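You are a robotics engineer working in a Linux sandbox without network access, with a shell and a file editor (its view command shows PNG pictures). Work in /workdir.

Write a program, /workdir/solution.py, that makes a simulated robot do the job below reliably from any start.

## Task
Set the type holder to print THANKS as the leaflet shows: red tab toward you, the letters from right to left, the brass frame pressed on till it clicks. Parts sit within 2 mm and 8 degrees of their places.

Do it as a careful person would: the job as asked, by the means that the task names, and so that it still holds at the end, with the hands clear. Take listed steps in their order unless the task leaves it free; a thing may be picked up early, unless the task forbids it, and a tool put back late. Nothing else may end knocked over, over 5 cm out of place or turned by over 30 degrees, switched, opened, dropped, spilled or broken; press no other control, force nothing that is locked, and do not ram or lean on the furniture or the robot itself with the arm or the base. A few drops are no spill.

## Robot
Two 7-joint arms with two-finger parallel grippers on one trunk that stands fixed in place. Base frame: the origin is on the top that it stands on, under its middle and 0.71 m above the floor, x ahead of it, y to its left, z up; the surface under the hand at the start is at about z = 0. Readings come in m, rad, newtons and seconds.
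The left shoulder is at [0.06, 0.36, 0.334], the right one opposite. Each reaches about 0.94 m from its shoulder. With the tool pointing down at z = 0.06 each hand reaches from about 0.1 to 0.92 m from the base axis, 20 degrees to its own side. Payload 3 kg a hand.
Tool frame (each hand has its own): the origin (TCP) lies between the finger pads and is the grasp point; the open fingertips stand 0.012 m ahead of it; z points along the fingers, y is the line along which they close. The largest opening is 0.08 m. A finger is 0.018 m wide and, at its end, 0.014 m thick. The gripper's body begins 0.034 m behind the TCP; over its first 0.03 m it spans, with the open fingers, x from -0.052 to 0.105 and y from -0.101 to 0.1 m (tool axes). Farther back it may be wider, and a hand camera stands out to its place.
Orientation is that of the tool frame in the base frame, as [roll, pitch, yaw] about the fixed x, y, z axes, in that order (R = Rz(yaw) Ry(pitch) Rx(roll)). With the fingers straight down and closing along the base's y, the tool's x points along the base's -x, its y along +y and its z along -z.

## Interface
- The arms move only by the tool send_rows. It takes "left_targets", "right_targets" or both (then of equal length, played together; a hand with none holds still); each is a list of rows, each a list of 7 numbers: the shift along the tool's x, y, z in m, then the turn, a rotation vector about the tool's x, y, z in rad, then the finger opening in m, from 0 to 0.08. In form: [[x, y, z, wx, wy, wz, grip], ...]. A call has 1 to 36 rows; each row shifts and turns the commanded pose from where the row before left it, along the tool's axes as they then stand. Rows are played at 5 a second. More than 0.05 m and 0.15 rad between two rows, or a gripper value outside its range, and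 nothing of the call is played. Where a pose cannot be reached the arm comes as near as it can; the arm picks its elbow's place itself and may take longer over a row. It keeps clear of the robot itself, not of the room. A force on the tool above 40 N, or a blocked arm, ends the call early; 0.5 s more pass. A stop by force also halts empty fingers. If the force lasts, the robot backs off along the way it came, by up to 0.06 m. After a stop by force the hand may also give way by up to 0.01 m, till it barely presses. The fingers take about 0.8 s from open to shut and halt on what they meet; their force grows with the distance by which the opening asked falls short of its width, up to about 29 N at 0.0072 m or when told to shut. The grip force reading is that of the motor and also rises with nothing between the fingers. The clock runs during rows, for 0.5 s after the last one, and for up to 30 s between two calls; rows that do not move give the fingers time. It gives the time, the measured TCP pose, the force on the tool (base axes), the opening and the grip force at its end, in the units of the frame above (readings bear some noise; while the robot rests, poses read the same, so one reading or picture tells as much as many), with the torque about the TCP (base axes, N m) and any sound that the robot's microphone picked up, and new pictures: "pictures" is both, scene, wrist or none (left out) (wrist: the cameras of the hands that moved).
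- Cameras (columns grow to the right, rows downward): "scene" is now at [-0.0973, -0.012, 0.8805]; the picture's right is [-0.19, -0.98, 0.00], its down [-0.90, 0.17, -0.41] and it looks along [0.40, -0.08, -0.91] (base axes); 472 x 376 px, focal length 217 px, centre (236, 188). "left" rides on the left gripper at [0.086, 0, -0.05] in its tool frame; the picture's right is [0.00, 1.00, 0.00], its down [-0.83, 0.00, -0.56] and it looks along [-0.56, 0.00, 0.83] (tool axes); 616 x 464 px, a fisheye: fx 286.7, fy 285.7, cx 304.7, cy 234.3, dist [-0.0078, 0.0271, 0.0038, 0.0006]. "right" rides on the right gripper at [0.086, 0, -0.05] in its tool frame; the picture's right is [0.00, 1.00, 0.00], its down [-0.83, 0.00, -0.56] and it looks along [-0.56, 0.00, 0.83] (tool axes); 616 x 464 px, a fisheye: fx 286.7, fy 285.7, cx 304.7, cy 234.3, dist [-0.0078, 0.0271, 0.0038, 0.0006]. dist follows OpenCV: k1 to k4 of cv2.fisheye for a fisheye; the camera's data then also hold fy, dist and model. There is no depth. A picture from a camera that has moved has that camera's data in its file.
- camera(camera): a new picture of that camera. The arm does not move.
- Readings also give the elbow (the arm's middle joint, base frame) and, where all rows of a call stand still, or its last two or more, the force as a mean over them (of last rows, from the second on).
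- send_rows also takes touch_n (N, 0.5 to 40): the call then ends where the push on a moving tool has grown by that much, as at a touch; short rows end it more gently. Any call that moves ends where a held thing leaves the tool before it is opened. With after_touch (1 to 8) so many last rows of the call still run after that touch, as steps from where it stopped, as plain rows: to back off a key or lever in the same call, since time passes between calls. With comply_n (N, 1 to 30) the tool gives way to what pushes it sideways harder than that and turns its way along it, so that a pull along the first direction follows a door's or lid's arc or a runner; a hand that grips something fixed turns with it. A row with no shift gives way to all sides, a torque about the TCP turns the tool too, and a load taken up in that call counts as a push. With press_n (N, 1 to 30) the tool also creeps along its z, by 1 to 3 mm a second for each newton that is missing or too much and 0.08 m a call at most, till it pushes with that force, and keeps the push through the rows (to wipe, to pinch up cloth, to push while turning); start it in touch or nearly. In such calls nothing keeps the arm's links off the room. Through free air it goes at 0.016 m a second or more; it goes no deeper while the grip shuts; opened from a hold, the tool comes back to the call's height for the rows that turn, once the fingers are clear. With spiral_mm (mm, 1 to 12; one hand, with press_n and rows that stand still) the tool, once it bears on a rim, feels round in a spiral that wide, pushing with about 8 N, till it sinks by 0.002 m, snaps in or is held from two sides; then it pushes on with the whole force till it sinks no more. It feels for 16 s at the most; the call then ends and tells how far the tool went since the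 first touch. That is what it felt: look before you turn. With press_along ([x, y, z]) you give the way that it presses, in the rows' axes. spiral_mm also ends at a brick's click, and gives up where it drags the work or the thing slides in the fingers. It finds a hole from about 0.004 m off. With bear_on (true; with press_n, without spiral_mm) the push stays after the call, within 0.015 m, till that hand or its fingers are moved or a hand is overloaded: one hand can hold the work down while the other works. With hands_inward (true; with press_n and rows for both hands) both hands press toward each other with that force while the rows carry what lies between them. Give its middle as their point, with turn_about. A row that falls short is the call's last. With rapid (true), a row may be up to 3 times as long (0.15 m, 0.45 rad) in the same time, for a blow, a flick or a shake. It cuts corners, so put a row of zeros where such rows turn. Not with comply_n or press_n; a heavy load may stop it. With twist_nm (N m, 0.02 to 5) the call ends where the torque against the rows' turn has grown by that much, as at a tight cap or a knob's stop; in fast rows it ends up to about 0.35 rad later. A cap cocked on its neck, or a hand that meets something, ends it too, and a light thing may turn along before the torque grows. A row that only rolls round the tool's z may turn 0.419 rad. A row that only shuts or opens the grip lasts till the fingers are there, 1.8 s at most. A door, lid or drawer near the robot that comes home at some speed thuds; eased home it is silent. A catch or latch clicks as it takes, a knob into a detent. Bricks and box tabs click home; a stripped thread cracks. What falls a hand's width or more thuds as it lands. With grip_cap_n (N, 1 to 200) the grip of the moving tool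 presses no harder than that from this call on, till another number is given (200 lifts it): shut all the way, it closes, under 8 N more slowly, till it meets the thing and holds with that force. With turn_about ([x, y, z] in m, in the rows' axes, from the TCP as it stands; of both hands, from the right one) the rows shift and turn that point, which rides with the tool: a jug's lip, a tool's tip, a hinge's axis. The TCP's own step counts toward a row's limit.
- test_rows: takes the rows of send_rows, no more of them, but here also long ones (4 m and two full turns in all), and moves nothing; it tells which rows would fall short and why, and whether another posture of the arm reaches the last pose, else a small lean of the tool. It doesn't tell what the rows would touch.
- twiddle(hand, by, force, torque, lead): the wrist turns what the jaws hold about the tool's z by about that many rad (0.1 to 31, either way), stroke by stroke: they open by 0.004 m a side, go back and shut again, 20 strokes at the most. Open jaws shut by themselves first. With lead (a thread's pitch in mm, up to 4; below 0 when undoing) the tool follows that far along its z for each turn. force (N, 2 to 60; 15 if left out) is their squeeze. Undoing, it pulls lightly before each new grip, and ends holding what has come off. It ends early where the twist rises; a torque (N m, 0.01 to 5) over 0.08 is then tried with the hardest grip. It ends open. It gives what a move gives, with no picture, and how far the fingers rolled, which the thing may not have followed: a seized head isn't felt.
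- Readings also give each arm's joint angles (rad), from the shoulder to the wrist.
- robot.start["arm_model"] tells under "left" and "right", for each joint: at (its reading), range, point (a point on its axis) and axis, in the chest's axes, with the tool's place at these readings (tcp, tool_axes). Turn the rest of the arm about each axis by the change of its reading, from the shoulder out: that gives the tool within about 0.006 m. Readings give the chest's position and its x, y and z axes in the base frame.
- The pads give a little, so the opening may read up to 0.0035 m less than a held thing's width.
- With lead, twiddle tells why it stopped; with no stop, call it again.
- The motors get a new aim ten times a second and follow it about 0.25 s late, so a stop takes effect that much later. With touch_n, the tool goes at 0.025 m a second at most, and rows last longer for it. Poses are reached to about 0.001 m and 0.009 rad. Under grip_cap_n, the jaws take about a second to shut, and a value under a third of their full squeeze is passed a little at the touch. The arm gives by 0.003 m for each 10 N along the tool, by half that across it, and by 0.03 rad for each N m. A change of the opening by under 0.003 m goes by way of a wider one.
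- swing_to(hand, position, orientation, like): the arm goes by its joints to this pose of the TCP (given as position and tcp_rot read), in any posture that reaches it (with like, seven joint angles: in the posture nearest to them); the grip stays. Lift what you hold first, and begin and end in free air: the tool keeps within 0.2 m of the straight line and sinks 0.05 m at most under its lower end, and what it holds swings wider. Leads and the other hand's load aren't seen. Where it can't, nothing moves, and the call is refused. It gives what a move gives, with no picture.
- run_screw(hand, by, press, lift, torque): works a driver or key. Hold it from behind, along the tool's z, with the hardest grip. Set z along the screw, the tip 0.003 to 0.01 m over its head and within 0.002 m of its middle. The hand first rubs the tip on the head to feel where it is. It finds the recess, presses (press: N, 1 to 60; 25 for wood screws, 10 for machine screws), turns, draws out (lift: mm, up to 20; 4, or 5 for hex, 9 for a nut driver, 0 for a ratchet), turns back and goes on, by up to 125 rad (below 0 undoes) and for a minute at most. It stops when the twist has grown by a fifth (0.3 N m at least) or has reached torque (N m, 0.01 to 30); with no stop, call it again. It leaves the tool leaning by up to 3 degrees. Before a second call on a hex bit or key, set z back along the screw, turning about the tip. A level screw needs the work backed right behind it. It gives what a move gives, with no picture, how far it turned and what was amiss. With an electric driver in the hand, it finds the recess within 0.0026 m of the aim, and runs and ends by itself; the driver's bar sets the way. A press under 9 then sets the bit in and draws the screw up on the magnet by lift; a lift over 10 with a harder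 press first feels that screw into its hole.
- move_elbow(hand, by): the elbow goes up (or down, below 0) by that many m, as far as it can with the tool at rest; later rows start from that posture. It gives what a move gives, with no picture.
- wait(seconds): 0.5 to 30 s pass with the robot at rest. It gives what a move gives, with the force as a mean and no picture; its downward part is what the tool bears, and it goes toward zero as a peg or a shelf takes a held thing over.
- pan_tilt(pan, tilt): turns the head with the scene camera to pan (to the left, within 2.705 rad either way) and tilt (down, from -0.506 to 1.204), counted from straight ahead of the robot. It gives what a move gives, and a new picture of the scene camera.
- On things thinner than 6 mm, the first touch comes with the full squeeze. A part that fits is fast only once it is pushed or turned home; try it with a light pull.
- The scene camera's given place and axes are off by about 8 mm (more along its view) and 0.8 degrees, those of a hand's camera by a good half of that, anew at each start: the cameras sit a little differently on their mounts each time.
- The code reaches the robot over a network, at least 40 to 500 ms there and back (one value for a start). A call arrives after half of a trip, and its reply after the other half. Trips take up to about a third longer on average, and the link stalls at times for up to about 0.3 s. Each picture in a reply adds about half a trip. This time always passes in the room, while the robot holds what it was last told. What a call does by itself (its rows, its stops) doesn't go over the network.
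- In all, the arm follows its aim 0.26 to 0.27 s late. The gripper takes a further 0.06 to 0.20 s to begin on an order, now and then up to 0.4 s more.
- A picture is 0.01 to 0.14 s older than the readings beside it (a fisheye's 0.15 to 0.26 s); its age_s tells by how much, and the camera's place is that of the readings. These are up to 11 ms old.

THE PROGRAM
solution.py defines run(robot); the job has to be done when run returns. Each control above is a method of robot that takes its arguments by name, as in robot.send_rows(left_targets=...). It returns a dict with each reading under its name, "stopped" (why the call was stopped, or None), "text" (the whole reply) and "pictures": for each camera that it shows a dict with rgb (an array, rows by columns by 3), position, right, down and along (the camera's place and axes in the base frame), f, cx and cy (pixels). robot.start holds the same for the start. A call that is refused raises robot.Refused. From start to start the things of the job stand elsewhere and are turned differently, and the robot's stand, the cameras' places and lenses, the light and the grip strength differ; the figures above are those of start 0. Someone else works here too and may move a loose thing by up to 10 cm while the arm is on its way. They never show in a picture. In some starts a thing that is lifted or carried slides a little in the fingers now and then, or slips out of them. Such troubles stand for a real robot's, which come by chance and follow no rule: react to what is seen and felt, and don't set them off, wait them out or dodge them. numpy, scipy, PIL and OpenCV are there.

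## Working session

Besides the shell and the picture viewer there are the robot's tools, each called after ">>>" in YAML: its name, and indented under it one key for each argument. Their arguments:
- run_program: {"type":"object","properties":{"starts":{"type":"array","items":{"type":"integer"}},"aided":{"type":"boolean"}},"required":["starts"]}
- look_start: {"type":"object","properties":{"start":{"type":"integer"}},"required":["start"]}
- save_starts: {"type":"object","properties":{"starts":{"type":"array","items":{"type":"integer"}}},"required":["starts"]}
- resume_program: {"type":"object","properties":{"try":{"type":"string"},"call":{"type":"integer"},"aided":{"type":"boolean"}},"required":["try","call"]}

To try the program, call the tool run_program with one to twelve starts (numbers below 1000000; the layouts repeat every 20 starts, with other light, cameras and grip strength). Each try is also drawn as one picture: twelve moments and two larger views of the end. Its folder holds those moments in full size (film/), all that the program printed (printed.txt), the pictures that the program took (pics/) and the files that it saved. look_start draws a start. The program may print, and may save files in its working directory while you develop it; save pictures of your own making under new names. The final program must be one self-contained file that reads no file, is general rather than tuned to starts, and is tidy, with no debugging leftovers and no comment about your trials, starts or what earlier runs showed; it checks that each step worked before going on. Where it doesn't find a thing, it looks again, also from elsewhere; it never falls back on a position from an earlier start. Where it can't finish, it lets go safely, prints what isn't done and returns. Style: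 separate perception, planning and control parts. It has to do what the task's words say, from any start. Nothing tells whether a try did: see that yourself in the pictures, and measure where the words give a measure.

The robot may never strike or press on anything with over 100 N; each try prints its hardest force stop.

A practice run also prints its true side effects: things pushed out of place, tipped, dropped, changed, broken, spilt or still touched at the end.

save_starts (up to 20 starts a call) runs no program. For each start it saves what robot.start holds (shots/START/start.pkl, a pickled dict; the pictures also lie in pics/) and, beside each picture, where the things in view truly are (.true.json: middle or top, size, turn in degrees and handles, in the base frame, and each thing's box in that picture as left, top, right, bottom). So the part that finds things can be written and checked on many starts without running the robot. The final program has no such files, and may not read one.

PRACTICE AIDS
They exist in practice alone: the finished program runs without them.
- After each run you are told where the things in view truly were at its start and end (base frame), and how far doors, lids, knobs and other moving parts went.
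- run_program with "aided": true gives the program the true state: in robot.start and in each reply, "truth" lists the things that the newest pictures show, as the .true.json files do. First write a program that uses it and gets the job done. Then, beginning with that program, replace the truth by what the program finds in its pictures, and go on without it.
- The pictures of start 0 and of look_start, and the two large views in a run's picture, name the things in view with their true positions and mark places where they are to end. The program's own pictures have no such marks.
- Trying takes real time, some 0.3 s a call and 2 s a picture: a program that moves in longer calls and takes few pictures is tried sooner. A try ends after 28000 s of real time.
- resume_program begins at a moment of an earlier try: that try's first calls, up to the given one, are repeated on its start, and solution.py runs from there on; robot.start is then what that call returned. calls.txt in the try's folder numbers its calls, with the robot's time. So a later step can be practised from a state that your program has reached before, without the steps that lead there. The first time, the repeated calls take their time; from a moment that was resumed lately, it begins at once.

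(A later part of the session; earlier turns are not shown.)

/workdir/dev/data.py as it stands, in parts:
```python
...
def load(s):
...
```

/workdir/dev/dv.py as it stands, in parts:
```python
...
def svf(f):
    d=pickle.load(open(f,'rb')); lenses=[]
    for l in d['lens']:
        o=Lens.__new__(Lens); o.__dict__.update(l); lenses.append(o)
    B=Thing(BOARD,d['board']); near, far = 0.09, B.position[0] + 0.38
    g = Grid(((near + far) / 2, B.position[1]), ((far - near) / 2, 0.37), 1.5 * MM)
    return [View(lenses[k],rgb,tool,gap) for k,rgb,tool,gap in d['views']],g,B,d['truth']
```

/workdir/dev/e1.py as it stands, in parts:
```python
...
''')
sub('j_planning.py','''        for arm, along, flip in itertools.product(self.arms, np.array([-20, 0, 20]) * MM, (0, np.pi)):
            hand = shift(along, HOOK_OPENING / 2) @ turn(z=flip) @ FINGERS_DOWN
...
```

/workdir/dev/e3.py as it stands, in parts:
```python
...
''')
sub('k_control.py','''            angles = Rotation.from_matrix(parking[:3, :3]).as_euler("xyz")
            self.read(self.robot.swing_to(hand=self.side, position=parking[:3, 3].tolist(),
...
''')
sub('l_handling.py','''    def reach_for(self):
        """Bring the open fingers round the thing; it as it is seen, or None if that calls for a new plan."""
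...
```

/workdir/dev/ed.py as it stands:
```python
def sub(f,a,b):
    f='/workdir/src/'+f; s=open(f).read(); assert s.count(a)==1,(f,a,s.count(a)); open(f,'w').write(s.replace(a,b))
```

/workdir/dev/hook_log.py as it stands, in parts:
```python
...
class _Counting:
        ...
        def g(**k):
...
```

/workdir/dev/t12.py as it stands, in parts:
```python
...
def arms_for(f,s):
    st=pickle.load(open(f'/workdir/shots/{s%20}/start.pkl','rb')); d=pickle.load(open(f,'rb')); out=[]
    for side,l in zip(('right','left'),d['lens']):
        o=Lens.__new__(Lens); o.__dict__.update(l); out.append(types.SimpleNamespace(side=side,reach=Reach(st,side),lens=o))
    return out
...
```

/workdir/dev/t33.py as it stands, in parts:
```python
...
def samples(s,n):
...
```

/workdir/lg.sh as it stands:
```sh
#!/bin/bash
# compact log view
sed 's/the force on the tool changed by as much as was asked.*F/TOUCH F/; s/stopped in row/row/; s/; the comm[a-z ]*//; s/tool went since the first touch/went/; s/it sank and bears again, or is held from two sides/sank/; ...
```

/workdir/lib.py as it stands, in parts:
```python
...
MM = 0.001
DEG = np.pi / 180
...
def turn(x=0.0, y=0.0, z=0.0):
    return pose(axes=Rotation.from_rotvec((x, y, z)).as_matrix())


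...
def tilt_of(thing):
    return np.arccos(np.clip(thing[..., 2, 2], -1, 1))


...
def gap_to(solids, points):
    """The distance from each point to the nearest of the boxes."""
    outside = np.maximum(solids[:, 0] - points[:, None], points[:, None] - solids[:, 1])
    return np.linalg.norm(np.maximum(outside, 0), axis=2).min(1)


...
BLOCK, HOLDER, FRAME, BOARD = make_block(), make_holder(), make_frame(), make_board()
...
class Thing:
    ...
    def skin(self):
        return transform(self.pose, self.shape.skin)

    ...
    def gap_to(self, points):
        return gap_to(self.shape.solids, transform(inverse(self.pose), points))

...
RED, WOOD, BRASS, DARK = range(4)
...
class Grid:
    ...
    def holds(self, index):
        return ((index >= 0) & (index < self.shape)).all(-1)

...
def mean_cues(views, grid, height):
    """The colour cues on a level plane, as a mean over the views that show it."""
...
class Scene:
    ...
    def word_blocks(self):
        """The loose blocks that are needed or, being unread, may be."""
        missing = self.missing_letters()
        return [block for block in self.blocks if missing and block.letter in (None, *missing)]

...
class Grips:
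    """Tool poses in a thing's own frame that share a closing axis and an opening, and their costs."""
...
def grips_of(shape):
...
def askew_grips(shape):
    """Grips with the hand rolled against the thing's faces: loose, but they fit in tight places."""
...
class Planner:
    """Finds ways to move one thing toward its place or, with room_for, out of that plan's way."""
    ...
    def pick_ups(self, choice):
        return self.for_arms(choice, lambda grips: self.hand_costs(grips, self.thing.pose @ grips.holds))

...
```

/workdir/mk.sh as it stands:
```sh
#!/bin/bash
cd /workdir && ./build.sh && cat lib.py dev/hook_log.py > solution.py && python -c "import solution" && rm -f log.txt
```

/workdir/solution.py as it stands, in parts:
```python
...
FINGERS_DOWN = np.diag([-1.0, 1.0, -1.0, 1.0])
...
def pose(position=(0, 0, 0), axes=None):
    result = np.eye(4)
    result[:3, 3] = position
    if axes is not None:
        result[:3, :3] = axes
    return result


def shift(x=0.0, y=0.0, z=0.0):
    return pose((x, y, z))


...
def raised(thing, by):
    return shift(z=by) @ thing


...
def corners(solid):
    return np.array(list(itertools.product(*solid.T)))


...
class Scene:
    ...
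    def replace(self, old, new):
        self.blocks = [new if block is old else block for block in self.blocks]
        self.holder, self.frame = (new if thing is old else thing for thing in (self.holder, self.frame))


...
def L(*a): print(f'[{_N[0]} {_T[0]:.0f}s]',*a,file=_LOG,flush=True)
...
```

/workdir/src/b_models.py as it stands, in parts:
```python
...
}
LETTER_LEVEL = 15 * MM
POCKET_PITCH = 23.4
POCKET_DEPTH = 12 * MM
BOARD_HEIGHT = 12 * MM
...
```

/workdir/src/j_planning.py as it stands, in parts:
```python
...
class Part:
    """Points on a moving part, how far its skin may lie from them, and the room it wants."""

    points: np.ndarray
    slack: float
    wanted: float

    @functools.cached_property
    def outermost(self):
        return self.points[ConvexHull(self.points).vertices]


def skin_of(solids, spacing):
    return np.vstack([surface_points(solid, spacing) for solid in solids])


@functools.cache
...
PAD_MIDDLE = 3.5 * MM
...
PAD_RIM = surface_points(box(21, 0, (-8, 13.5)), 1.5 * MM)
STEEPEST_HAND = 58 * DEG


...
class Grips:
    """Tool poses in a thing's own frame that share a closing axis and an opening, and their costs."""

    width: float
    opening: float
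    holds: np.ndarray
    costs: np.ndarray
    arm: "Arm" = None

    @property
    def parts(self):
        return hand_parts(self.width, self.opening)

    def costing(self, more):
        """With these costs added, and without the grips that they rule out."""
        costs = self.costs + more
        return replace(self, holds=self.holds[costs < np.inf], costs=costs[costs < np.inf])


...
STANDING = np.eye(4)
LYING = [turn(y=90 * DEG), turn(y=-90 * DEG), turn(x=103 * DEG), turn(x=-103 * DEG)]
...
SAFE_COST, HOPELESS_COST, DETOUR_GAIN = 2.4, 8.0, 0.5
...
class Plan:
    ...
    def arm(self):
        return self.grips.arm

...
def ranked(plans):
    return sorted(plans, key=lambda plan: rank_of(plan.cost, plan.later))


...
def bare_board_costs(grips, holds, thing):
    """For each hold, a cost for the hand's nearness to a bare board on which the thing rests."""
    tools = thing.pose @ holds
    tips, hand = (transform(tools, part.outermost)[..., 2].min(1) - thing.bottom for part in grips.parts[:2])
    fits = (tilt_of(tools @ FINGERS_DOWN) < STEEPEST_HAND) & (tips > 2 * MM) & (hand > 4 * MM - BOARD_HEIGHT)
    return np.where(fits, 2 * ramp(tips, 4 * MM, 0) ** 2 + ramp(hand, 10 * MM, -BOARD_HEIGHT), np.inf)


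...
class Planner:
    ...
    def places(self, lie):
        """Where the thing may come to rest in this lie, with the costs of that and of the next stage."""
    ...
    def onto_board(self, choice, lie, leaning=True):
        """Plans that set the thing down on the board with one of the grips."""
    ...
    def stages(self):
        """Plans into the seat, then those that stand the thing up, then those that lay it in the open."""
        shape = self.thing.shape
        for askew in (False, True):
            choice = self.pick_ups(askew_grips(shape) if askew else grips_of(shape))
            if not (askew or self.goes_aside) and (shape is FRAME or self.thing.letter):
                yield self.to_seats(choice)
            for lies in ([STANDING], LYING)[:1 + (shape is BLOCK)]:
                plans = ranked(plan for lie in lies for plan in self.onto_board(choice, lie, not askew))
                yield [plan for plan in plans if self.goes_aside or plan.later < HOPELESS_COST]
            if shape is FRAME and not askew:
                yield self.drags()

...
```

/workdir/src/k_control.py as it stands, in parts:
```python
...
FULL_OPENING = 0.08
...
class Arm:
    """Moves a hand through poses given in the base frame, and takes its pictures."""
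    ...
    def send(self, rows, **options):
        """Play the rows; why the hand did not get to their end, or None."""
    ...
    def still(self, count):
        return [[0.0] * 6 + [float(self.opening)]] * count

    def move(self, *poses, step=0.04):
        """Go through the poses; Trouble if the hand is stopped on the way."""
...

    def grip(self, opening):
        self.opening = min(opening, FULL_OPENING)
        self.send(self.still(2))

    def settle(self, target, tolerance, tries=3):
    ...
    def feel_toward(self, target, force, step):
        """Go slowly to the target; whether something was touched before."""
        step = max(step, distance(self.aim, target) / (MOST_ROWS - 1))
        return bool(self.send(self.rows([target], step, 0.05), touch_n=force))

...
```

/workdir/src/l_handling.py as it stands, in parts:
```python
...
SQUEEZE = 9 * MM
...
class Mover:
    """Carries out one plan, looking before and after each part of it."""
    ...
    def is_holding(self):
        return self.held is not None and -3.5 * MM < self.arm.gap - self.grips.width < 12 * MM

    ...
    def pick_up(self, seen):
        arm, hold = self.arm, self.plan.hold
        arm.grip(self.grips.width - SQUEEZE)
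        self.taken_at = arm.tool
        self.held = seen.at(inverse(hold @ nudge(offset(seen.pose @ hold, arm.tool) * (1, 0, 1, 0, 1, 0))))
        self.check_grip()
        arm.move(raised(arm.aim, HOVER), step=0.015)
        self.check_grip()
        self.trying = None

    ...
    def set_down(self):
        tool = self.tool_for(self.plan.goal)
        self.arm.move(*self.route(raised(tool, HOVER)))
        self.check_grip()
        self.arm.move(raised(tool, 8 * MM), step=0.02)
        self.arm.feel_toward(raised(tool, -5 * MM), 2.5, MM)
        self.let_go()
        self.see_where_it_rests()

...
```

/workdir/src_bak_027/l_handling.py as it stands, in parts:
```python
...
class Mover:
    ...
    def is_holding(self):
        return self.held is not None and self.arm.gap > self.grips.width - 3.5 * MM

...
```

View /workdir/v/a.png

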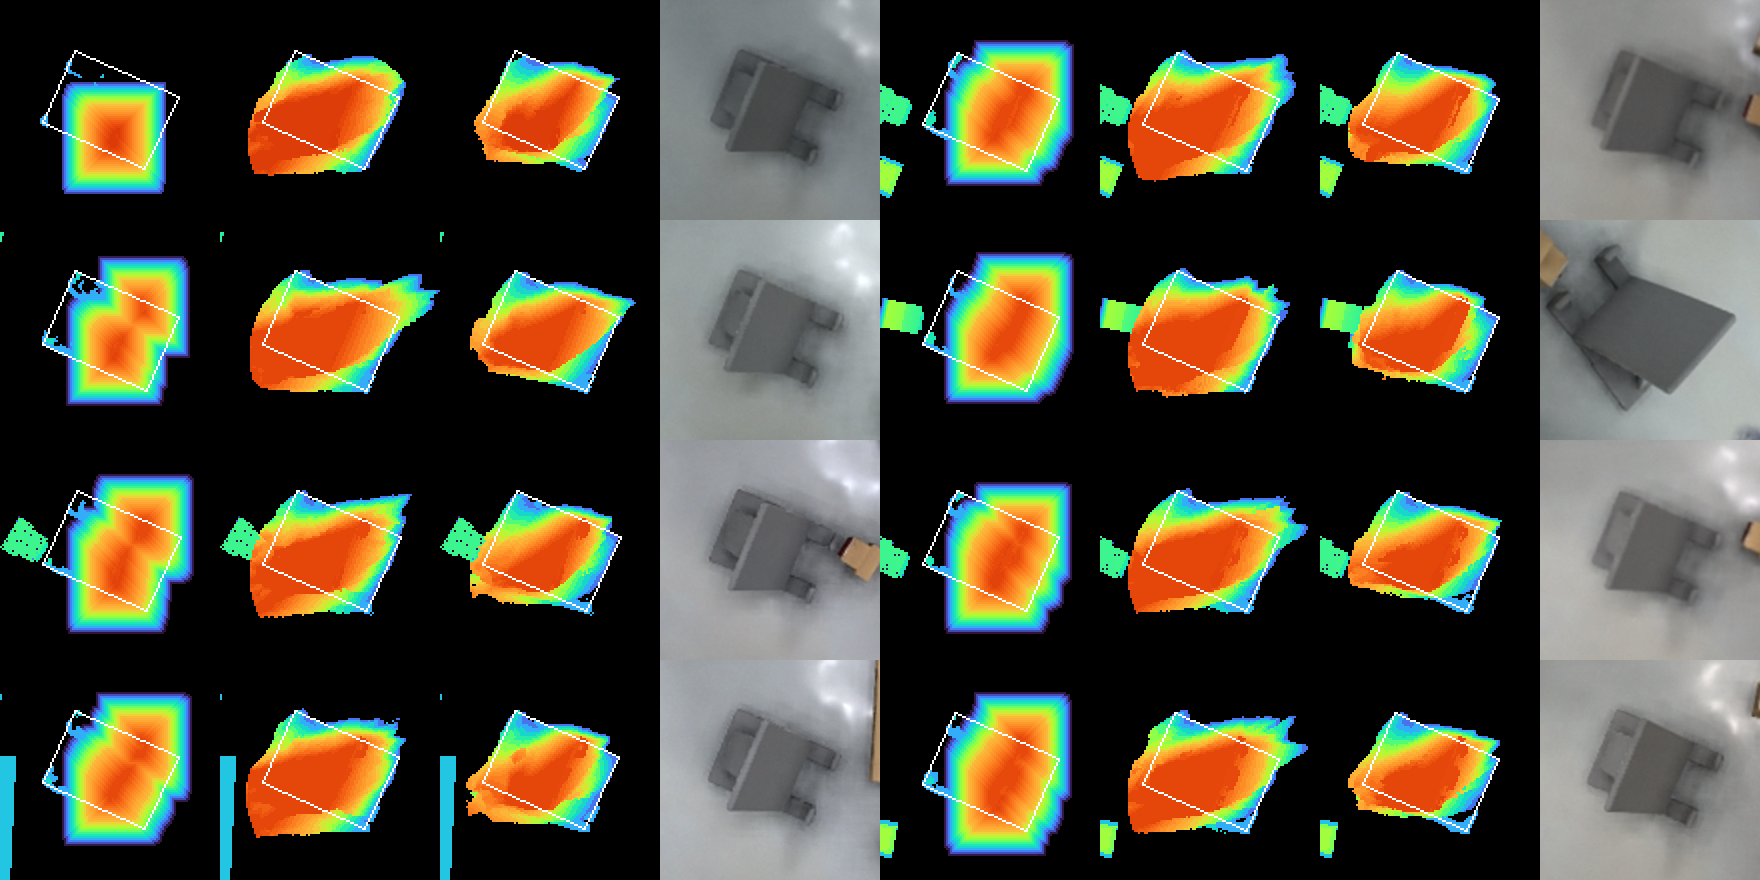

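```bash
cd /workdir/dev; export OMP_NUM_THREADS=1; cat > t36.py <<'E'
from t33 import *
def tight_map(s,d,sc,raw):
    f=f'/workdir/data/tight{s}.pkl'
    if not os.path.exists(f):
        V,_,_,_=svf(d['f']); g=sc.grid; h=np.zeros(g.shape,'f4')
        for z in np.arange(2,80,4)*MM: h[mean_cues(V,g,z)[...,DARK]>0.6]=z+.002
        pickle.dump(np.maximum(raw,np.minimum(sc.clutter,h)),open(f,'wb'))
    return pickle.load(open(f,'rb'))
def twisted(angles):
    roomy=[g for g in grips_of(BLOCK) if g.opening-g.width>10*MM]
    return [Grips(g.width,g.width*np.cos(a*DEG)+26*MM*abs(np.sin(a*DEG))+8*MM,g.holds@turn(z=a*DEG),g.costs+2.5) for g in roomy for a in angles]
if __name__=='__main__':
    TW=twisted((-35,-18,18,35)); ims=[]
    for l in sorted(open('/tmp/a0.txt').readlines()+open('/tmp/a1.txt').readlines())[int(sys.argv[1])::2]:
        if l[0]=='n': continue
        s,k=map(int,l.split()[:2]); d,sc,raw,st,bs=samples(s,25); b=bs[k]; arms=arms_for(d['f'],s); cl=sc.clutter; tm=tight_map(s,d,sc,raw); r=[]
        words=sc.word_blocks()
        for m,G,ign in ((cl,0,()),(tm,0,()),(tm,1,()),(tm,0,words),(tm,1,words)):
            sc.clutter=m; pl=Planner(sc,arms,b,ign); t0=time.time()
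            c=pl.pick_ups(TW) if G else pl.pick_ups(grips_of(BLOCK)) or pl.pick_ups(askew_grips(BLOCK))
            r.append(min([g.costs.min() for g in c],default=np.inf))
        print(s,k,'tilt %.0f'%(tilt_of(b.pose)/DEG),np.round(r,1),'stand %.0f'%(st.gap_to(b.skin[::5]).min()*1e3),'t%.1f'%(time.time()-t0),flush=True)
E
time (python t36.py 0 > /tmp/b0.txt & python t36.py 1 > /tmp/b1.txt; wait); sort /tmp/b0.txt /tmp/b1.txt; cd ..; ./lg.sh 041_start94 260 | sed -n '/^\[123 /,/^\[141 /p'
```

```text
80 8 tilt 0 [3.3 3.3 3.8 3.3 3.8] stand 12 t0.1
81 16 tilt 180 [4.2 4.2 3.9 4.2 3.9] stand 9 t0.1
81 21 tilt 103 [4.1 3.9 inf 3.9 inf] stand 10 t0.1
82 22 tilt 103 [3.7 3.7 inf 3.7 inf] stand 7 t0.1
83 0 tilt 103 [inf inf inf 5.3 5.1] stand 56 t0.1
83 10 tilt 0 [inf inf 3.2 1.4 3.2] stand 12 t0.1
83 18 tilt 90 [inf inf 5.6 inf 5.6] stand 61 t0.1
83 22 tilt 103 [4.3 4.3 5.9 3.8 5.4] stand 374 t0.1
83 24 tilt 90 [inf inf inf inf 4.3] stand 74 t0.1
83 4 tilt 90 [inf inf 3.9 inf 3.9] stand 14 t0.1
85 12 tilt 180 [3.2 3.2 inf 0.  2.5] stand 248 t0.3
85 16 tilt 103 [inf inf 3.9 inf 3.9] stand 8 t0.1
85 22 tilt 0 [3.1 3.1 3.4 3.1 3.4] stand 12 t0.2
86 24 tilt 90 [inf inf 3.4 inf 3.4] stand 383 t0.1
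88 2 tilt 0 [inf 1.1 4.1 1.1 3.6] stand 8 t0.1
88 8 tilt 103 [4.6 4.6 3.4 3.9 3.4] stand 319 t0.1
89 0 tilt 0 [inf inf 3.  0.8 3. ] stand 300 t0.2
89 18 tilt 103 [inf 4.4 5.4 3.8 4.7] stand 17 t0.1
90 11 tilt 103 [3.7 3.7 3.  3.7 3. ] stand 176 t0.1
90 16 tilt 103 [inf inf 4.5 inf 4.5] stand 18 t0.1
91 14 tilt 0 [4.6 4.6 3.4 4.6 3.4] stand 10 t0.2
91 2 tilt 103 [3.8 3.8 inf 3.8 5.4] stand 383 t0.1
92 5 tilt 90 [inf inf 4.  0.7 3.4] stand 106 t0.2
92 9 tilt 90 [inf inf inf 1.7 3.3] stand 310 t0.1
94 1 tilt 103 [3.  3.  2.6 0.7 2.6] stand 304 t0.1
94 11 tilt 103 [inf inf inf 3.7 5.1] stand 284 t0.1
94 13 tilt 103 [3.3 3.3 inf 3.3 4.4] stand 303 t0.1
94 3 tilt 90 [inf inf inf 1.7 4.2] stand 323 t0.1
94 5 tilt 90 [inf inf 3.6 1.2 3.2] stand 320 t0.1
95 2 tilt 103 [inf inf inf 0.1 2.6] stand 151 t0.2
96 7 tilt 103 [inf 5.7 inf 5.2 inf] stand 12 t0.1
97 18 tilt 90 [inf inf 4.2 inf 4.2] stand 325 t0.1
97 6 tilt 90 [ 3.  3. inf  3. inf] stand 355 t0.1
99 10 tilt 103 [3.1 3.1 3.9 2.7 2.6] stand 37 t0.2
99 12 tilt 0 [inf 1.2 3.5 1.2 3.5] stand 11 t0.3
99 18 tilt 103 [inf inf 2.7 inf 2.7] stand 264 t0.1
99 24 tilt 103 [3.7 3.7 4.4 3.7 4.2] stand 238 t0.1
99 5 tilt 90 [inf inf 4.8 0.9 3.2] stand 214 t0.1
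[123 283s] PLAN block T tilt0 right c2.8 w20/35 y138p-15>y-12p-15 lean0 rest0 at [432.1,-81.3] later 0.7
[124 285s]   v4 again block 0.85 [-0.2,0.6,0] [0,0,-0.1] truth letter t [0.3,0,0] tilt 0
[130 292s]   >> row 1 (right hand): the force on the tool passed its limit at 40 N (the readings are from after the stop); the com F [[0.7,-0.2,-0.1]]
[134 304s]   >> row 14 (right hand): TOUCH F [[-0.1,-0.9,1.3]]
[137 308s]   v5 again block 0.78 [7.6,0.4,0] [0,0,5.6] truth letter t [-0.3,0.2,-0.1] tilt 0
[141 314s] PLAN block T tilt0 right c0.5 w20/32 y81p10>y75p10 lean0 rest0 at [417.1,-80.8] later 0.7
real	0m53.972s
user	1m42.324s
sys	0m2.234s
```

```bash
cd /workdir/dev; python - <<'E'
from ed import sub
sub('j_planning.py','''@functools.cache
def askew_grips(shape):
    """Grips with the hand rolled against the thing's faces: loose, but they fit in tight places."""
    angles = np.array([-20, -12, 12, 20]) * DEG * (1 if shape is BLOCK else 0.5)
    rolls = [shift(z=PAD_MIDDLE) @ turn(x=angle) @ shift(z=-PAD_MIDDLE) for angle in angles]
    roomy = [grips for grips in grips_of(shape) if grips.opening - grips.width > 10 * MM]
    return [Grips(grips.width, grips.width + 15 * MM, grips.holds @ roll, grips.costs + 2)
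            for grips in roomy for roll in rolls]
''','''def rolled(grips, angle):
    """The grips with one finger lower than the other."""
    roll = shift(z=PAD_MIDDLE) @ turn(x=angle * DEG) @ shift(z=-PAD_MIDDLE)
    return replace(grips, opening=grips.width + 15 * MM, holds=grips.holds @ roll)


def twisted(grips, angle, block):
    """The grips turned about the vertical, so that they meet the block's corners."""
    holds = turn(*angle * DEG * block.pose[2, :3]) @ grips.holds
    span = 2 * np.abs((BLOCK.corners - holds[0, :3, 3]) @ holds[0, :3, 1]).max()
    return replace(grips, width=BLOCK_WIDTH, opening=round(span + 7 * MM, 3), holds=holds)


def askew_grips(thing):
    """Grips with the hand turned against the thing's faces: loose, but they fit in tight places."""
    roomy = [grips.costing(2) for grips in grips_of(thing.shape) if grips.opening - grips.width > 10 * MM]
    if thing.shape is not BLOCK:
        return [rolled(grips, angle) for grips in roomy for angle in (-10, -6, 6, 10)]
    gentle = [replace(grips, force=GENTLE_SQUEEZE) for grips in roomy]
    return ([rolled(grips, angle) for grips in gentle for angle in (-20, -12, 12, 20)] +
            [twisted(grips, angle, thing) for grips in gentle for angle in (-35, -18, 18, 35)])
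''')
sub('j_planning.py','''STEEPEST_HAND = 58 * DEG
''','''STEEPEST_HAND, STEEPEST_PINCH = 58 * DEG, 22 * DEG
GENTLE_SQUEEZE, FULL_SQUEEZE = 12, 200
''')
sub('j_planning.py','''    costs: np.ndarray
    arm: "Arm" = None
''','''    costs: np.ndarray
    arm: "Arm" = None
    force: float = FULL_SQUEEZE
''')
sub('j_planning.py','''    fits = (tilt_of(tools @ FINGERS_DOWN) < STEEPEST_HAND) & (tips > 2 * MM) & (hand > 4 * MM - BOARD_HEIGHT)
''','''    fits = ((tilt_of(tools @ FINGERS_DOWN) < STEEPEST_HAND) & (np.abs(tools[:, 2, 1]) < np.sin(STEEPEST_PINCH))
            & (tips > 2 * MM) & (hand > 4 * MM - BOARD_HEIGHT))
''')
sub('j_planning.py','askew_grips(shape) if askew','askew_grips(self.thing) if askew')
sub('b_models.py','''LETTER_LEVEL = 15 * MM
''','''LETTER_LEVEL = 15 * MM
BLOCK_WIDTH = 19.8 * MM
''')
sub('k_control.py','''    def grip(self, opening):
        self.opening = min(opening, FULL_OPENING)
        self.send(self.still(2))
''','''    def grip(self, opening, force=FULL_SQUEEZE):
        self.opening = min(opening, FULL_OPENING)
        self.send(self.still(2), grip_cap_n=force)
''')
sub('l_handling.py','arm.grip(self.grips.width - SQUEEZE)','arm.grip(self.grips.width - SQUEEZE, self.grips.force)')
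sub('l_handling.py','return self.held is not None and -3.5 * MM < self.arm.gap - self.grips.width < 12 * MM','return self.held is not None and self.arm.gap > self.grips.width - 3.5 * MM')
sub('l_handling.py','''        self.arm.move(raised(tool, 8 * MM), step=0.02)
        self.arm.feel_toward(raised(tool, -5 * MM), 2.5, MM)''','''        self.arm.move(raised(tool, 12 * MM), step=0.02)
        self.arm.feel_toward(raised(tool, -6 * MM), 2.5, MM)''')
open('hook_twist.py','w').write('''

# ---- practice only: take each block first with a loose grip ----
_DONE=[]
_stages=Planner.stages
def _st(s):
    if s.thing.shape is BLOCK and not s.goes_aside and len(_DONE)<=len(s.scene.filled):
        k=len(_DONE); gentle=[replace(g.costing(0),force=GENTLE_SQUEEZE) for g in grips_of(BLOCK) if g.opening-g.width>10*MM]
        a=[35,-35,18,-35,35,0][k]
        G=[twisted(g,a,s.thing) if a else rolled(g,20) for g in gentle]
        lo,hi=[(0,15),(25,50),(25,50),(0,15),(25,50),(0,40)][k]
        G=[g.costing(np.where((lo<=tilt_of(s.thing.pose@g.holds@FINGERS_DOWN)/DEG)&(tilt_of(s.thing.pose@g.holds@FINGERS_DOWN)/DEG<=hi),0,np.inf)) for g in G]
        choice=s.pick_ups([g for g in G if len(g.holds)])
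        for lies in ([STANDING],LYING):
            P=[p for p in ranked(plan for lie in lies for plan in s.onto_board(choice,lie,False)) if p.later<HOPELESS_COST and p.cost<4]
            if P:
                L('LOOSE',a,'cost %.1f'%P[0].cost); yield [replace(P[0],cost=0,later=0)]
    yield from _stages(s)
Planner.stages=_st
_pu=Mover.pick_up
def _pick(s,seen):
    if len(_DONE)<=len(s.scene.filled): _DONE.append(1)
    _pu(s,seen)
    if s.grips.force<100: L('  loose held gap %.1f'%(s.arm.gap*1e3),'force',s.arm.reply[s.arm.side+'_finger_force'],'opening %.0f'%(s.grips.opening*1e3))
Mover.pick_up=_pick
_gr=Arm.grip
def _grip(s,o,f=FULL_SQUEEZE):
    _gr(s,o,f)
    if f<100: L('  loose shut gap %.1f'%(s.gap*1e3),'force',s.reply[s.side+'_finger_force'],s.reply[s.side+'_contact_force'])
Arm.grip=_grip
''')
E
cd ..; ./mk.sh; cat dev/hook_twist.py >> solution.py; python -c "import solution"; rm -f log.txt
```

```text
(no output)
```

>>> run_program:
  starts: [20,21,22,23]
  aided: true

```text
start 20: the program ran to its end; ended at 870 s after 424 calls; force stops 0; side effects: none; picture: runs/042_start20/film.png
truly, at the start (base frame, m): type holder middle [0.23, -0.052, 0.023], turned -86.0 degrees; letter t block middle [0.467, 0.093, 0.014], turned 44.0 degrees; letter h block middle [0.222, -0.178, 0.026], turned -130.0 degrees; letter a block middle [0.457, -0.025, 0.014], turned -88.0 degrees; letter n block middle [0.468, -0.08, 0.014], turned -73.0 degrees; letter k block middle [0.298, 0.109, 0.01], turned 99.0 degrees; letter s block middle [0.46, -0.132, 0.014], turned 100.0 degrees; brass frame middle [0.159, -0.057, 0.02], turned -86.0 degrees; stamp leaflet middle [0.637, 0.089, 0.133], turned -90.0 degrees; wiping cloth middle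 [0.475, -0.62, 0.001], its own corners [[0.376, -0.512, 0.001], [0.365, -0.705, 0.003], [0.561, -0.719, 0.004], [0.573, -0.525, 0.003]], 100% lying open; frosted glass bowl middle [0.693, -0.37, 0.021], turned -90.0 degrees; phone stand middle [0.402, -0.273, 0.037], turned -114.0 degrees; flask lid middle [0.717, -0.188, 0.147], turned -90.0 degrees; remote control middle [0.679, -0.242, 0.007], turned -99.0 degrees; vacuum flask middle [0.717, -0.188, 0.073], turned -90.0 degrees; wooden pen tray middle [0.235, -0.6, 0.012], turned 0.0 degrees
truly, at the end (base frame, m): type holder middle [0.229, -0.052, 0.023], turned -85.0 degrees; letter t block middle [0.239, -0.11, 0.036], turned -85.0 degrees; letter h block middle [0.237, -0.087, 0.036], turned -85.0 degrees; letter a block middle [0.235, -0.063, 0.036], turned -85.0 degrees; letter n block middle [0.233, -0.04, 0.036], turned -85.0 degrees; letter k block middle [0.231, -0.017, 0.036], turned -85.0 degrees; letter s block middle [0.229, 0.006, 0.036], turned 94.0 degrees; brass frame middle [0.234, -0.052, 0.03], turned -85.0 degrees; pen holder middle [0.427, 0.526, 0.051], turned -83.0 degrees; wooden pen tray middle [0.235, -0.6, 0.012], turned 0.0 degrees; grey rollerball pen middle [0.284, 0.515, 0.005], turned -92.0 degrees; olive gel pen middle [0.283, 0.479, 0.004], turned -94.0 degrees; aqua click pen middle [0.35, 0.456, 0.005], turned -104.0 degrees; wiping cloth middle [0.475, -0.62, 0.001], its own corners [[0.376, -0.512, 0.001], [0.365, -0.705, 0.003], [0.561, -0.719, 0.004], [0.573, -0.525, 0.003]], 100% lying open; thick black marker middle [0.282, 0.453, 0.008], turned -97.0 degrees; black brush pen middle [0.323, 0.434, 0.005], turned -98.0 degrees
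Looking again: the block is not where it was
Looking again: the block is not where it was
Looking again: the block is not where it was
Done: the holder is set for THANKS and the frame is on.

start 21: the program ran to its end; ended at 691 s after 380 calls; force stops 0; side effects: none; picture: runs/042_start21/film.png
truly, at the start (base frame, m): type holder middle [0.234, -0.063, 0.023], turned -93.0 degrees; letter t block middle [0.299, 0.109, 0.012], turned -175.0 degrees; letter h block middle [0.457, 0.058, 0.014], turned 175.0 degrees; letter a block middle [0.459, -0.175, 0.014], turned 29.0 degrees; letter n block middle [0.461, 0.097, 0.01], turned 74.0 degrees; letter k block middle [0.186, 0.098, 0.012], turned -160.0 degrees; letter s block middle [0.319, -0.004, 0.026], turned -91.0 degrees; brass frame middle [0.162, -0.06, 0.02], turned -93.0 degrees; flask lid middle [0.717, -0.188, 0.147], turned -90.0 degrees; stamp leaflet middle [0.618, 0.13, 0.133], turned -97.0 degrees; vacuum flask middle [0.717, -0.188, 0.073], turned -90.0 degrees; remote control middle [0.679, -0.242, 0.007], turned -99.0 degrees; olive gel pen cap middle [0.397, 0.094, 0.004], turned -99.0 degrees; long grey twin marker cap middle [0.313, 0.277, 0.012], turned -88.0 degrees; sketching pencil guard middle [0.323, 0.259, 0.004], turned -90.0 degrees; plain twin-tip pen cap middle [0.322, 0.212, 0.004], turned -142.0 degrees
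truly, at the end (base frame, m): type holder middle [0.234, -0.063, 0.023], turned -93.0 degrees; letter t block middle [0.236, -0.121, 0.036], turned -92.0 degrees; letter h block middle [0.237, -0.098, 0.036], turned 87.0 degrees; letter a block middle [0.238, -0.074, 0.036], turned -93.0 degrees; letter n block middle [0.239, -0.051, 0.036], turned 87.0 degrees; letter k block middle [0.24, -0.027, 0.036], turned -93.0 degrees; letter s block middle [0.241, -0.005, 0.036], turned -93.0 degrees; brass frame middle [0.239, -0.063, 0.03], turned -92.0 degrees; pen holder middle [0.427, 0.526, 0.051], turned -83.0 degrees; grey rollerball pen middle [0.284, 0.515, 0.005], turned -92.0 degrees; wooden pen tray middle [0.235, -0.6, 0.012], turned 0.0 degrees; aqua click pen middle [0.35, 0.456, 0.005], turned -104.0 degrees; thick black marker middle [0.282, 0.453, 0.008], turned -97.0 degrees; wiping cloth middle [0.475, -0.62, 0.001], its own corners [[0.376, -0.512, 0.001], [0.365, -0.705, 0.003], [0.561, -0.719, 0.004], [0.573, -0.525, 0.003]], 100% lying open; black brush pen middle [0.323, 0.434, 0.005], turned -98.0 degrees
truly, parts that move: pen button slides from 0 (shut) to 5 (open) mm: -0 at the start, -0 to -0 on the way, -0 at the end
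Done: the holder is set for THANKS and the frame is on.

start 22: the program ran to its end; ended at 882 s after 496 calls; force stops 0; side effects: none; picture: runs/042_start22/film.png
truly, at the start (base frame, m): type holder middle [0.245, 0.06, 0.023], turned -90.0 degrees; letter t block middle [0.457, -0.094, 0.014], turned 59.0 degrees; letter h block middle [0.474, 0.045, 0.014], turned 102.0 degrees; letter a block middle [0.469, 0.182, 0.014], turned 51.0 degrees; letter n block middle [0.311, -0.1, 0.012], turned -161.0 degrees; letter k block middle [0.216, -0.053, 0.026], turned 97.0 degrees; letter s block middle [0.325, 0.021, 0.026], turned 133.0 degrees; brass frame middle [0.173, 0.06, 0.02], turned -90.0 degrees; flask lid middle [0.717, -0.088, 0.147], turned -90.0 degrees; stamp leaflet middle [0.624, 0.191, 0.133], turned -94.0 degrees; vacuum flask middle [0.717, -0.088, 0.073], turned -90.0 degrees; phone stand middle [0.402, -0.173, 0.037], turned -114.0 degrees; frosted glass bowl middle [0.693, -0.27, 0.021], turned -90.0 degrees; remote control middle [0.679, -0.142, 0.007], turned -99.0 degrees; olive gel pen cap middle [0.4, 0.214, 0.004], turned 81.0 degrees; letter l block middle [0.393, 0.03, 0.026], turned -90.0 degrees
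truly, at the end (base frame, m): type holder middle [0.245, 0.06, 0.023], turned -90.0 degrees; letter t block middle [0.25, 0.001, 0.036], turned -90.0 degrees; letter h block middle [0.25, 0.025, 0.036], turned 90.0 degrees; letter a block middle [0.25, 0.048, 0.036], turned -90.0 degrees; letter n block middle [0.25, 0.071, 0.036], turned 90.0 degrees; letter k block middle [0.25, 0.094, 0.036], turned -90.0 degrees; letter s block middle [0.25, 0.118, 0.036], turned 90.0 degrees; brass frame middle [0.25, 0.06, 0.03], turned -90.0 degrees; pen holder middle [0.427, 0.625, 0.051], turned -84.0 degrees; aqua click pen middle [0.35, 0.556, 0.005], turned -104.0 degrees; thick black marker middle [0.282, 0.553, 0.008], turned -97.0 degrees; grey rollerball pen middle [0.284, 0.615, 0.005], turned -92.0 degrees; black brush pen middle [0.323, 0.534, 0.005], turned -98.0 degrees; black double marker middle [0.317, 0.522, 0.005], turned -99.0 degrees; peach gel pen middle [0.296, 0.515, 0.005], turned -99.0 degrees; long double marker cap middle [0.252, 0.533, 0.006], turned 81.0 degrees
truly, parts that move: pen button slides from 0 (shut) to 5 (open) mm: -0 at the start, -0 to -0 on the way, -0 at the end
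Looking again: the block is not where it was
Looking again: the block is not where it was
Looking again: the right hand did not get there (stopped in row 3 (right hand): the held thing left the tool)
Done: the holder is set for THANKS and the frame is on.

start 23: the program ran to its end; ended at 694 s after 387 calls; force stops 0; side effects: none; picture: runs/042_start23/film.png
truly, at the start (base frame, m): type holder middle [0.254, -0.125, 0.023], turned -94.0 degrees; letter t block middle [0.354, -0.192, 0.014], turned -112.0 degrees; letter h block middle [0.405, -0.197, 0.01], turned 65.0 degrees; letter a block middle [0.155, -0.09, 0.026], turned 24.0 degrees; letter n block middle [0.375, 0.131, 0.014], turned -64.0 degrees; letter k block middle [0.378, -0.145, 0.026], turned 177.0 degrees; letter s block middle [0.363, 0.086, 0.026], turned 90.0 degrees; brass frame middle [0.183, 0.026, 0.02], turned 1.0 degrees; stamp leaflet middle [0.571, 0.069, 0.133], turned -89.0 degrees; phone stand middle [0.402, -0.273, 0.037], turned -114.0 degrees; flask lid middle [0.717, -0.188, 0.147], turned -90.0 degrees; olive gel pen cap middle [0.401, 0.112, 0.004], turned 87.0 degrees; letter l block middle [0.393, -0.07, 0.026], turned -90.0 degrees; scribble pad middle [0.225, -0.335, 0.005], turned -94.0 degrees; vacuum flask middle [0.717, -0.188, 0.073], turned -90.0 degrees; remote control middle [0.679, -0.242, 0.007], turned -99.0 degrees
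truly, at the end (base frame, m): type holder middle [0.255, -0.092, 0.023], turned -89.0 degrees; letter t block middle [0.261, -0.151, 0.036], turned -89.0 degrees; letter h block middle [0.261, -0.127, 0.036], turned 91.0 degrees; letter a block middle [0.26, -0.104, 0.036], turned -89.0 degrees; letter n block middle [0.26, -0.08, 0.036], turned 91.0 degrees; letter k block middle [0.259, -0.057, 0.036], turned -89.0 degrees; letter s block middle [0.259, -0.034, 0.036], turned 91.0 degrees; brass frame middle [0.26, -0.092, 0.03], turned 91.0 degrees; pen holder middle [0.427, 0.526, 0.051], turned -83.0 degrees; wooden pen tray middle [0.235, -0.6, 0.012], turned 0.0 degrees; grey rollerball pen middle [0.284, 0.515, 0.005], turned -92.0 degrees; aqua click pen middle [0.35, 0.456, 0.005], turned -104.0 degrees; wiping cloth middle [0.475, -0.62, 0.001], its own corners [[0.376, -0.512, 0.001], [0.365, -0.705, 0.003], [0.561, -0.719, 0.004], [0.573, -0.525, 0.003]], 100% lying open; thick black marker middle [0.282, 0.453, 0.008], turned -97.0 degrees; black brush pen middle [0.323, 0.434, 0.005], turned -98.0 degrees
truly, parts that move: pen button slides from 0 (shut) to 5 (open) mm: -0 at the start, -0 to -0 on the way, -0 at the end
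Looking again: the block is not where it was
Done: the holder is set for THANKS and the frame is on.
```

```bash
cd /workdir; for s in 20 21 22 23; do echo == $s; ./lg.sh 042_start$s 150 | grep -A9 -E "LOOSE" | grep -E "LOOSE|loose|PLAN|TROUBLE|again|force" | cut -d']' -f2- | cut -c1-130 | grep -v SEAT; done
```

```text
== 20
 LOOSE 35 cost 0.0
 PLAN block T tilt0 right c0.0 w20/38 y-11p0>y-25p0 lean0 rest0 at [395.4,-131.6] later 0.0
   v1 again block 0.74 [0.7,0.1,0] [0,0,-0.8] truth letter t [0.6,0.4,0] tilt 0
   loose shut gap 20.0 force 12.1 [1.0,-0.2,-0.2]
   loose held gap 20.0 force 11.9 opening 38
 TROUBLE the block is not where it was
   v2 again block FAILED truth letter t [5.4,-2.6,-0.2] tilt 0
 LOOSE -35 cost 0.8
 PLAN block H tilt0 left c0.0 w20/39 y-165p-25>y-125p-25 lean0 rest0 at [317.3,-91.8] later 0.0
   v8 again block 0.87 [0.5,-0.2,0] [0,0,-0.2] truth letter h [-0.8,-0.7,0] tilt 0
   loose shut gap 27.3 force 11.4 [0.1,0.1,0.7]
   loose held gap 27.3 force 10.4 opening 39
   v9 again block 0.81 [0.2,0.8,0] [0,0,-1.0] truth letter h [-1.0,-1.0,-0.1] tilt 0
   v10 again block 0.81 [-0.1,0.8,0] [0,0,0.1] truth letter h [-0.2,-0.9,-0.1] tilt 0
 LOOSE 18 cost 0.8
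 PLAN block A tilt0 right c0.0 w20/38 y110p25>y108p25 lean0 rest0 at [366.9,61.9] later 0.0
   v14 again block 0.76 [-0.4,0,0] [0,0,0.4] truth letter a [-0.4,0.4,0] tilt 0
   loose shut gap 19.9 force 11.2 [0.7,1.0,-0.2]
   loose held gap 19.9 force 11.6 opening 38
   v15 again block 0.73 [-2.7,-1.6,0] [0,0,16.4] truth letter a [-0.7,0.6,-0.1] tilt 0
   v16 again block 0.84 [1.1,0.4,0] [0,0,1.4] truth letter a [0,-0.3,-0.1] tilt 0
 LOOSE -35 cost 0.1
 PLAN block N tilt0 right c0.0 w20/38 y-18p-0>y25p-0 lean0 rest0 at [368.9,32.0] later 0.0
   v20 again block 0.73 [-0.1,-1.3,0] [0,0,0.4] truth letter n [0.9,0,-0.1] tilt 0
   loose shut gap 19.7 force 11.1 [-1.0,-0.5,-0.2]
   loose held gap 19.7 force 10.9 opening 38
 TROUBLE the block is not where it was
   v21 again block FAILED truth letter n [0.9,0,-0.1] tilt 0
 LOOSE 0 cost 0.5
 PLAN block S tilt0 right c0.0 w20/35 y100p0>y30p0 lean0 rest0 at [386.4,-11.9] later 0.0
   v35 again block 0.75 [-1.2,0,0] [0,0,0.1] truth letter s [-0.5,0.8,0] tilt 0
   loose shut gap 21.6 force 11.5 [0.2,-0.5,5.6]
   loose held gap 19.5 force 11.9 opening 35
   v36 again block 0.81 [0,8.9,0] [0,0,0.1] truth letter s [0.9,0.5,-0.1] tilt 0
   v37 again block 0.74 [-0.1,-0.4,0] [0,0,0.4] truth letter s [0.8,0.8,-0.1] tilt 0
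== 21
 LOOSE 35 cost 1.0
 PLAN block T tilt102 right c0.0 w20/40 y130p3>y170p2 lean0 rest103 at [316.7,-97.0] later 0.0
   v3 again block 0.90 [0.2,0.1,-0.2] [-0.3,0.2,-0.3] truth letter t [-0.4,0.1,0.2] tilt 103
   loose shut gap 20.1 force 9.6 [0.6,-1.0,-0.3]
   loose held gap 20.1 force 10.4 opening 40
   v4 again block 0.90 [1.6,1.0,-4.5] [0,-27.1,-5.9] truth letter t [0.2,-0.4,0] tilt 103
 PLAN block T tilt103 right c1.7 w20/32 y163p-23>y90p56 lean24 rest0 at [368.0,35.8] later 0.7
   v5 again block 0.91 [-0.1,-0.1,-0.3] [0.2,-0.2,0] truth letter t [-0.1,-0.2,0.1] tilt 103
 LOOSE -35 cost 1.0
 PLAN block H tilt0 right c0.0 w20/39 y139p30>y115p30 lean0 rest0 at [381.6,5.1] later 0.0
   v11 again block 0.86 [-0.4,0,0] [0,0,1.0] truth letter h [-0.2,0,0] tilt 0
   loose shut gap 26.9 force 12.6 [0.4,-0.5,-0.8]
   loose held gap 26.9 force 12.7 opening 39
   v12 again block 0.88 [0,0.1,0] [0,0,-1.1] truth letter h [-0.4,0.2,-0.2] tilt 0
   v13 again block 0.90 [1.1,-0.1,0] [0,0,-0.2] truth letter h [0.5,-0.5,-0.2] tilt 0
 LOOSE 18 cost 0.5
 PLAN block A tilt0 right c0.0 w20/34 y137p30>y33p30 lean0 rest0 at [358.2,-174.0] later 0.0
   v17 again block 0.67 [0,0.5,0] [0,0,-0.5] truth letter a [-0.1,0.3,0] tilt 0
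   loose shut gap 19.8 force 10.0 [0.2,-0.2,0.1]
   loose held gap 19.8 force 10.9 opening 34
   v18 again block 0.86 [2.1,-4.3,0] [0,0,17.9] truth letter a [0.6,0.8,-0.2] tilt 0
   v19 again block 0.80 [0.9,-0.2,0] [0,0,0] truth letter a [0.8,0,-0.2] tilt 0
 LOOSE -35 cost 0.9
 PLAN block None tilt89 left c0.0 w20/42 y-44p-11>y-65p-10 lean0 rest90 at [329.6,-142.6] later 0.0
   v23 again block 0.90 [0.1,-0.2,0.2] [0.3,0.6,-0.1] truth letter n [0.9,-0.5,0] tilt 90
   loose shut gap 27.3 force 10.2 [0.1,-0.5,-0.8]
   loose held gap 27.3 force 9.7 opening 42
   v24 again block 0.88 [0,2.1,3.0] [8.0,-0.2,-0.2] truth letter n [0.8,-0.6,-0.3] tilt 90
   v25 again block 0.79 [-0.1,0.2,-1.8] [-0.8,0,0.8] truth letter n [-0.5,0.7,-0.2] tilt 90
 LOOSE 0 cost 0.5
 PLAN block S tilt0 left c0.0 w20/35 y-91p-0>y-75p0 lean0 rest0 at [380.2,-24.9] later 0.0
   v40 again block 0.86 [-0.4,-0.3,0] [0,0,-0.1] truth letter s [0.9,-0.3,0] tilt 0
   loose shut gap 21.5 force 10.6 [0.2,-0.6,2.8]
   loose held gap 19.7 force 12.8 opening 35
   v41 again block 0.84 [0.2,8.5,0] [0,0,-0.1] truth letter s [0.9,0.1,-0.2] tilt 0
   v42 again block 0.86 [0.9,0.6,0] [0,0,0.4] truth letter s [0,0.8,-0.2] tilt 0
== 22
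 LOOSE 35 cost 0.3
 PLAN block T tilt0 right c0.0 w20/38 y5p5>y35p5 lean0 rest0 at [404.5,105.2] later 0.0
   v1 again block 0.83 [0.5,0,0] [0,0,0] truth letter t [0.4,0.3,0] tilt 0
   loose shut gap 19.9 force 10.2 [-0.3,-0.3,0.2]
   loose held gap 19.9 force 10.0 opening 38
 TROUBLE the block is not where it was
   v2 again block FAILED truth letter t [2.5,0.2,-0.2] tilt 0
 LOOSE -35 cost 0.9
 PLAN block H tilt0 right c0.0 w20/38 y158p30>y130p30 lean0 rest0 at [389.5,89.8] later 0.0
   v7 again block 0.73 [0,-0.4,0] [0,0,-0.6] truth letter h [-0.4,-0.3,0] tilt 0
   loose shut gap 20.0 force 9.9 [-0.9,0.2,0.2]
   loose held gap 20.0 force 9.5 opening 38
   v8 again block 0.46 [3.2,2.3,0] [0,0,-25.4] truth letter h [-1.2,-0.9,-0.1] tilt 0
   v9 again block 0.86 [-1.8,0.4,0] [0,0,-8.4] truth letter h [0.3,0.2,-0.1] tilt 0
 LOOSE 18 cost 0.2
 PLAN block A tilt0 right c0.0 w20/34 y159p25>y93p25 lean0 rest0 at [404.4,104.8] later 0.0
   v14 again block 0.75 [0.1,0.1,0] [0,0,-0.4] truth letter a [-0.4,-0.1,0] tilt 0
   loose shut gap 19.6 force 9.8 [0.5,0.3,1.4]
   loose held gap 19.6 force 9.4 opening 34
   v15 again block 0.90 [0.4,-0.7,0] [0,0,18.2] truth letter a [-0.3,0,-0.1] tilt 0
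   v16 again block 0.83 [-0.2,-0.3,0] [0,0,0.2] truth letter a [-0.4,-0.3,-0.1] tilt 0
 LOOSE -35 cost 0.0
 PLAN block N tilt103 right c0.0 w20/40 y75p2>y160p2 lean0 rest103 at [314.5,-45.3] later 0.0
 TROUBLE the block is not where it was
   v23 again block FAILED truth letter n [29.6,4.5,0.1] tilt 103
   v24 again block 0.72 [-0.3,-0.2,-0.6] [0.6,-0.6,0.2] truth letter n [-0.3,-0.3,0.3] tilt 103
 LOOSE -35 cost 0.1
 PLAN block N tilt103 left c0.0 w20/40 y-105p-7>y-185p-7 lean0 rest103 at [389.3,-29.9] later 0.0
   v25 again block 0.85 [-0.1,0.2,1.2] [0.2,-0.6,-0.7] truth letter n [0.1,-1.4,0.3] tilt 103
   loose shut gap 20.0 force 9.6 [0.8,-0.5,0]
   loose held gap 20.0 force 9.9 opening 40
   v26 again block 0.58 [4.3,-0.1,-0.4] [-0.8,-27.5,8.4] truth letter n [-1.1,-1.5,0.1] tilt 103
 PLAN block N tilt103 right c1.9 w20/32 y182p38>y135p-37 lean28 rest0 at [389.3,-29.9] later 0.7
   v27 again block 0.88 [-0.7,-0.1,-0.4] [-0.4,-5.2,-0.2] truth letter n [-0.7,-0.6,0.1] tilt 103
 LOOSE 35 cost 0.9
 PLAN block K tilt0 right c0.0 w20/38 y42p25>y125p25 lean0 rest0 at [344.3,-44.9] later 0.0
   v33 again block 0.82 [0.5,-0.2,0] [0,0,0.1] truth letter k [0.2,0.4,0] tilt 0
   loose shut gap 27.2 force 10.1 [-0.1,-0.4,0.8]
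 TROUBLE the right hand did not get there (row 3 (right hand): the held thing left the tool)
   v34 again block 0.87 [0,0.4,0.1] [-0.1,-0.1,0.2] truth letter k [-0.8,0.4,0.7] tilt 90
 PLAN block K tilt90 left c1.8 w28/40 y-98p0>y-180p0 lean0 rest90 at [404.2,119.9] later 1.5
 LOOSE 0 cost 0.5
 PLAN block S tilt0 left c0.0 w20/35 y-136p-0>y-195p0 lean0 rest0 at [359.3,-15.1] later 0.0
   v43 again block 0.88 [0,0.7,0] [0,0,-0.4] truth letter s [-0.5,-0.5,0.1] tilt 0
   loose shut gap 21.9 force 9.5 [-0.5,0.3,2.8]
   loose held gap 19.5 force 9.6 opening 35
   v44 again block 0.80 [12.3,-0.6,0] [0,0,-0.2] truth letter s [-0.9,0.6,-0.1] tilt 0
   v45 again block 0.82 [-0.1,0.1,0] [0,0,1.0] truth letter s [-0.9,0.5,-0.1] tilt 0
== 23
 LOOSE 18 cost 0.5
 PLAN block A tilt0 left c0.0 w20/34 y-48p25>y-132p25 lean0 rest0 at [389.3,-9.7] later 0.0
   v16 again block 0.78 [0.7,-0.1,0] [0,0,-0.2] truth letter a [0.5,0.2,0] tilt 0
   loose shut gap 19.7 force 11.7 [-1.1,-0.8,-0.1]
   loose held gap 19.7 force 12.2 opening 34
   v17 again block 0.89 [0.8,0.5,0] [0,0,17.9] truth letter a [0.2,-0.2,-0.1] tilt 0
   v18 again block 0.85 [0.2,0.4,0] [0,0,0] truth letter a [0.7,0,-0.1] tilt 0
 LOOSE -35 cost 0.5
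 PLAN block N tilt0 right c0.0 w20/39 y81p10>y145p10 lean0 rest0 at [314.2,65.2] later 0.0
   v22 again block 0.74 [0.2,-0.1,0] [0,0,0.6] truth letter n [0.4,0.2,0] tilt 0
   loose shut gap 27.2 force 11.7 [-0.1,0.1,-0.9]
   loose held gap 27.2 force 11.4 opening 39
   v23 again block 0.64 [0.1,0,0] [0,0,-0.6] truth letter n [0.1,0.2,-0.1] tilt 0
   v24 again block 0.86 [0.2,0.5,0] [0,0,0.7] truth letter n [-0.1,-0.3,-0.1] tilt 0
 LOOSE 35 cost 0.2
 PLAN block K tilt0 left c0.0 w20/38 y-58p25>y-70p25 lean0 rest0 at [374.5,-129.7] later 0.0
 TROUBLE the block is not where it was
   v28 again block FAILED truth letter l [-14.8,-75.1,0] tilt 0
 LOOSE 35 cost 0.5
 PLAN block K tilt0 right c0.0 w20/38 y126p25>y125p25 lean0 rest0 at [374.7,-144.9] later 0.0
   v29 again block 0.76 [0.2,-0.1,0] [0,0,-0.4] truth letter k [0.4,-0.2,0] tilt 0
   loose shut gap 19.9 force 11.6 [0.4,0.5,0.3]
   loose held gap 19.9 force 12.0 opening 38
   v30 again block 0.84 [3.2,-1.1,0] [0,0,34.7] truth letter k [-0.6,0.1,-0.1] tilt 0
   v31 again block 0.81 [-0.1,0.4,0] [0,0,0.2] truth letter k [-0.3,-0.2,-0.1] tilt 0
 LOOSE 0 cost 0.5
 PLAN block S tilt0 right c0.0 w20/35 y91p-0>y75p0 lean0 rest0 at [389.5,20.1] later 0.0
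   v35 again block 0.75 [0.3,0,0] [0,0,-0.8] truth letter s [-0.1,0.3,0] tilt 0
   loose shut gap 21.3 force 9.2 [0.7,-0.3,4.5]
   loose held gap 19.9 force 9.5 opening 35
   v36 again block 0.66 [-0.1,-6.4,0] [0,0,1.2] truth letter s [-0.4,0.3,-0.1] tilt 0
   v37 again block 0.85 [-0.7,-0.2,0] [0,0,0] truth letter s [-0.3,-0.4,-0.1] tilt 0
```

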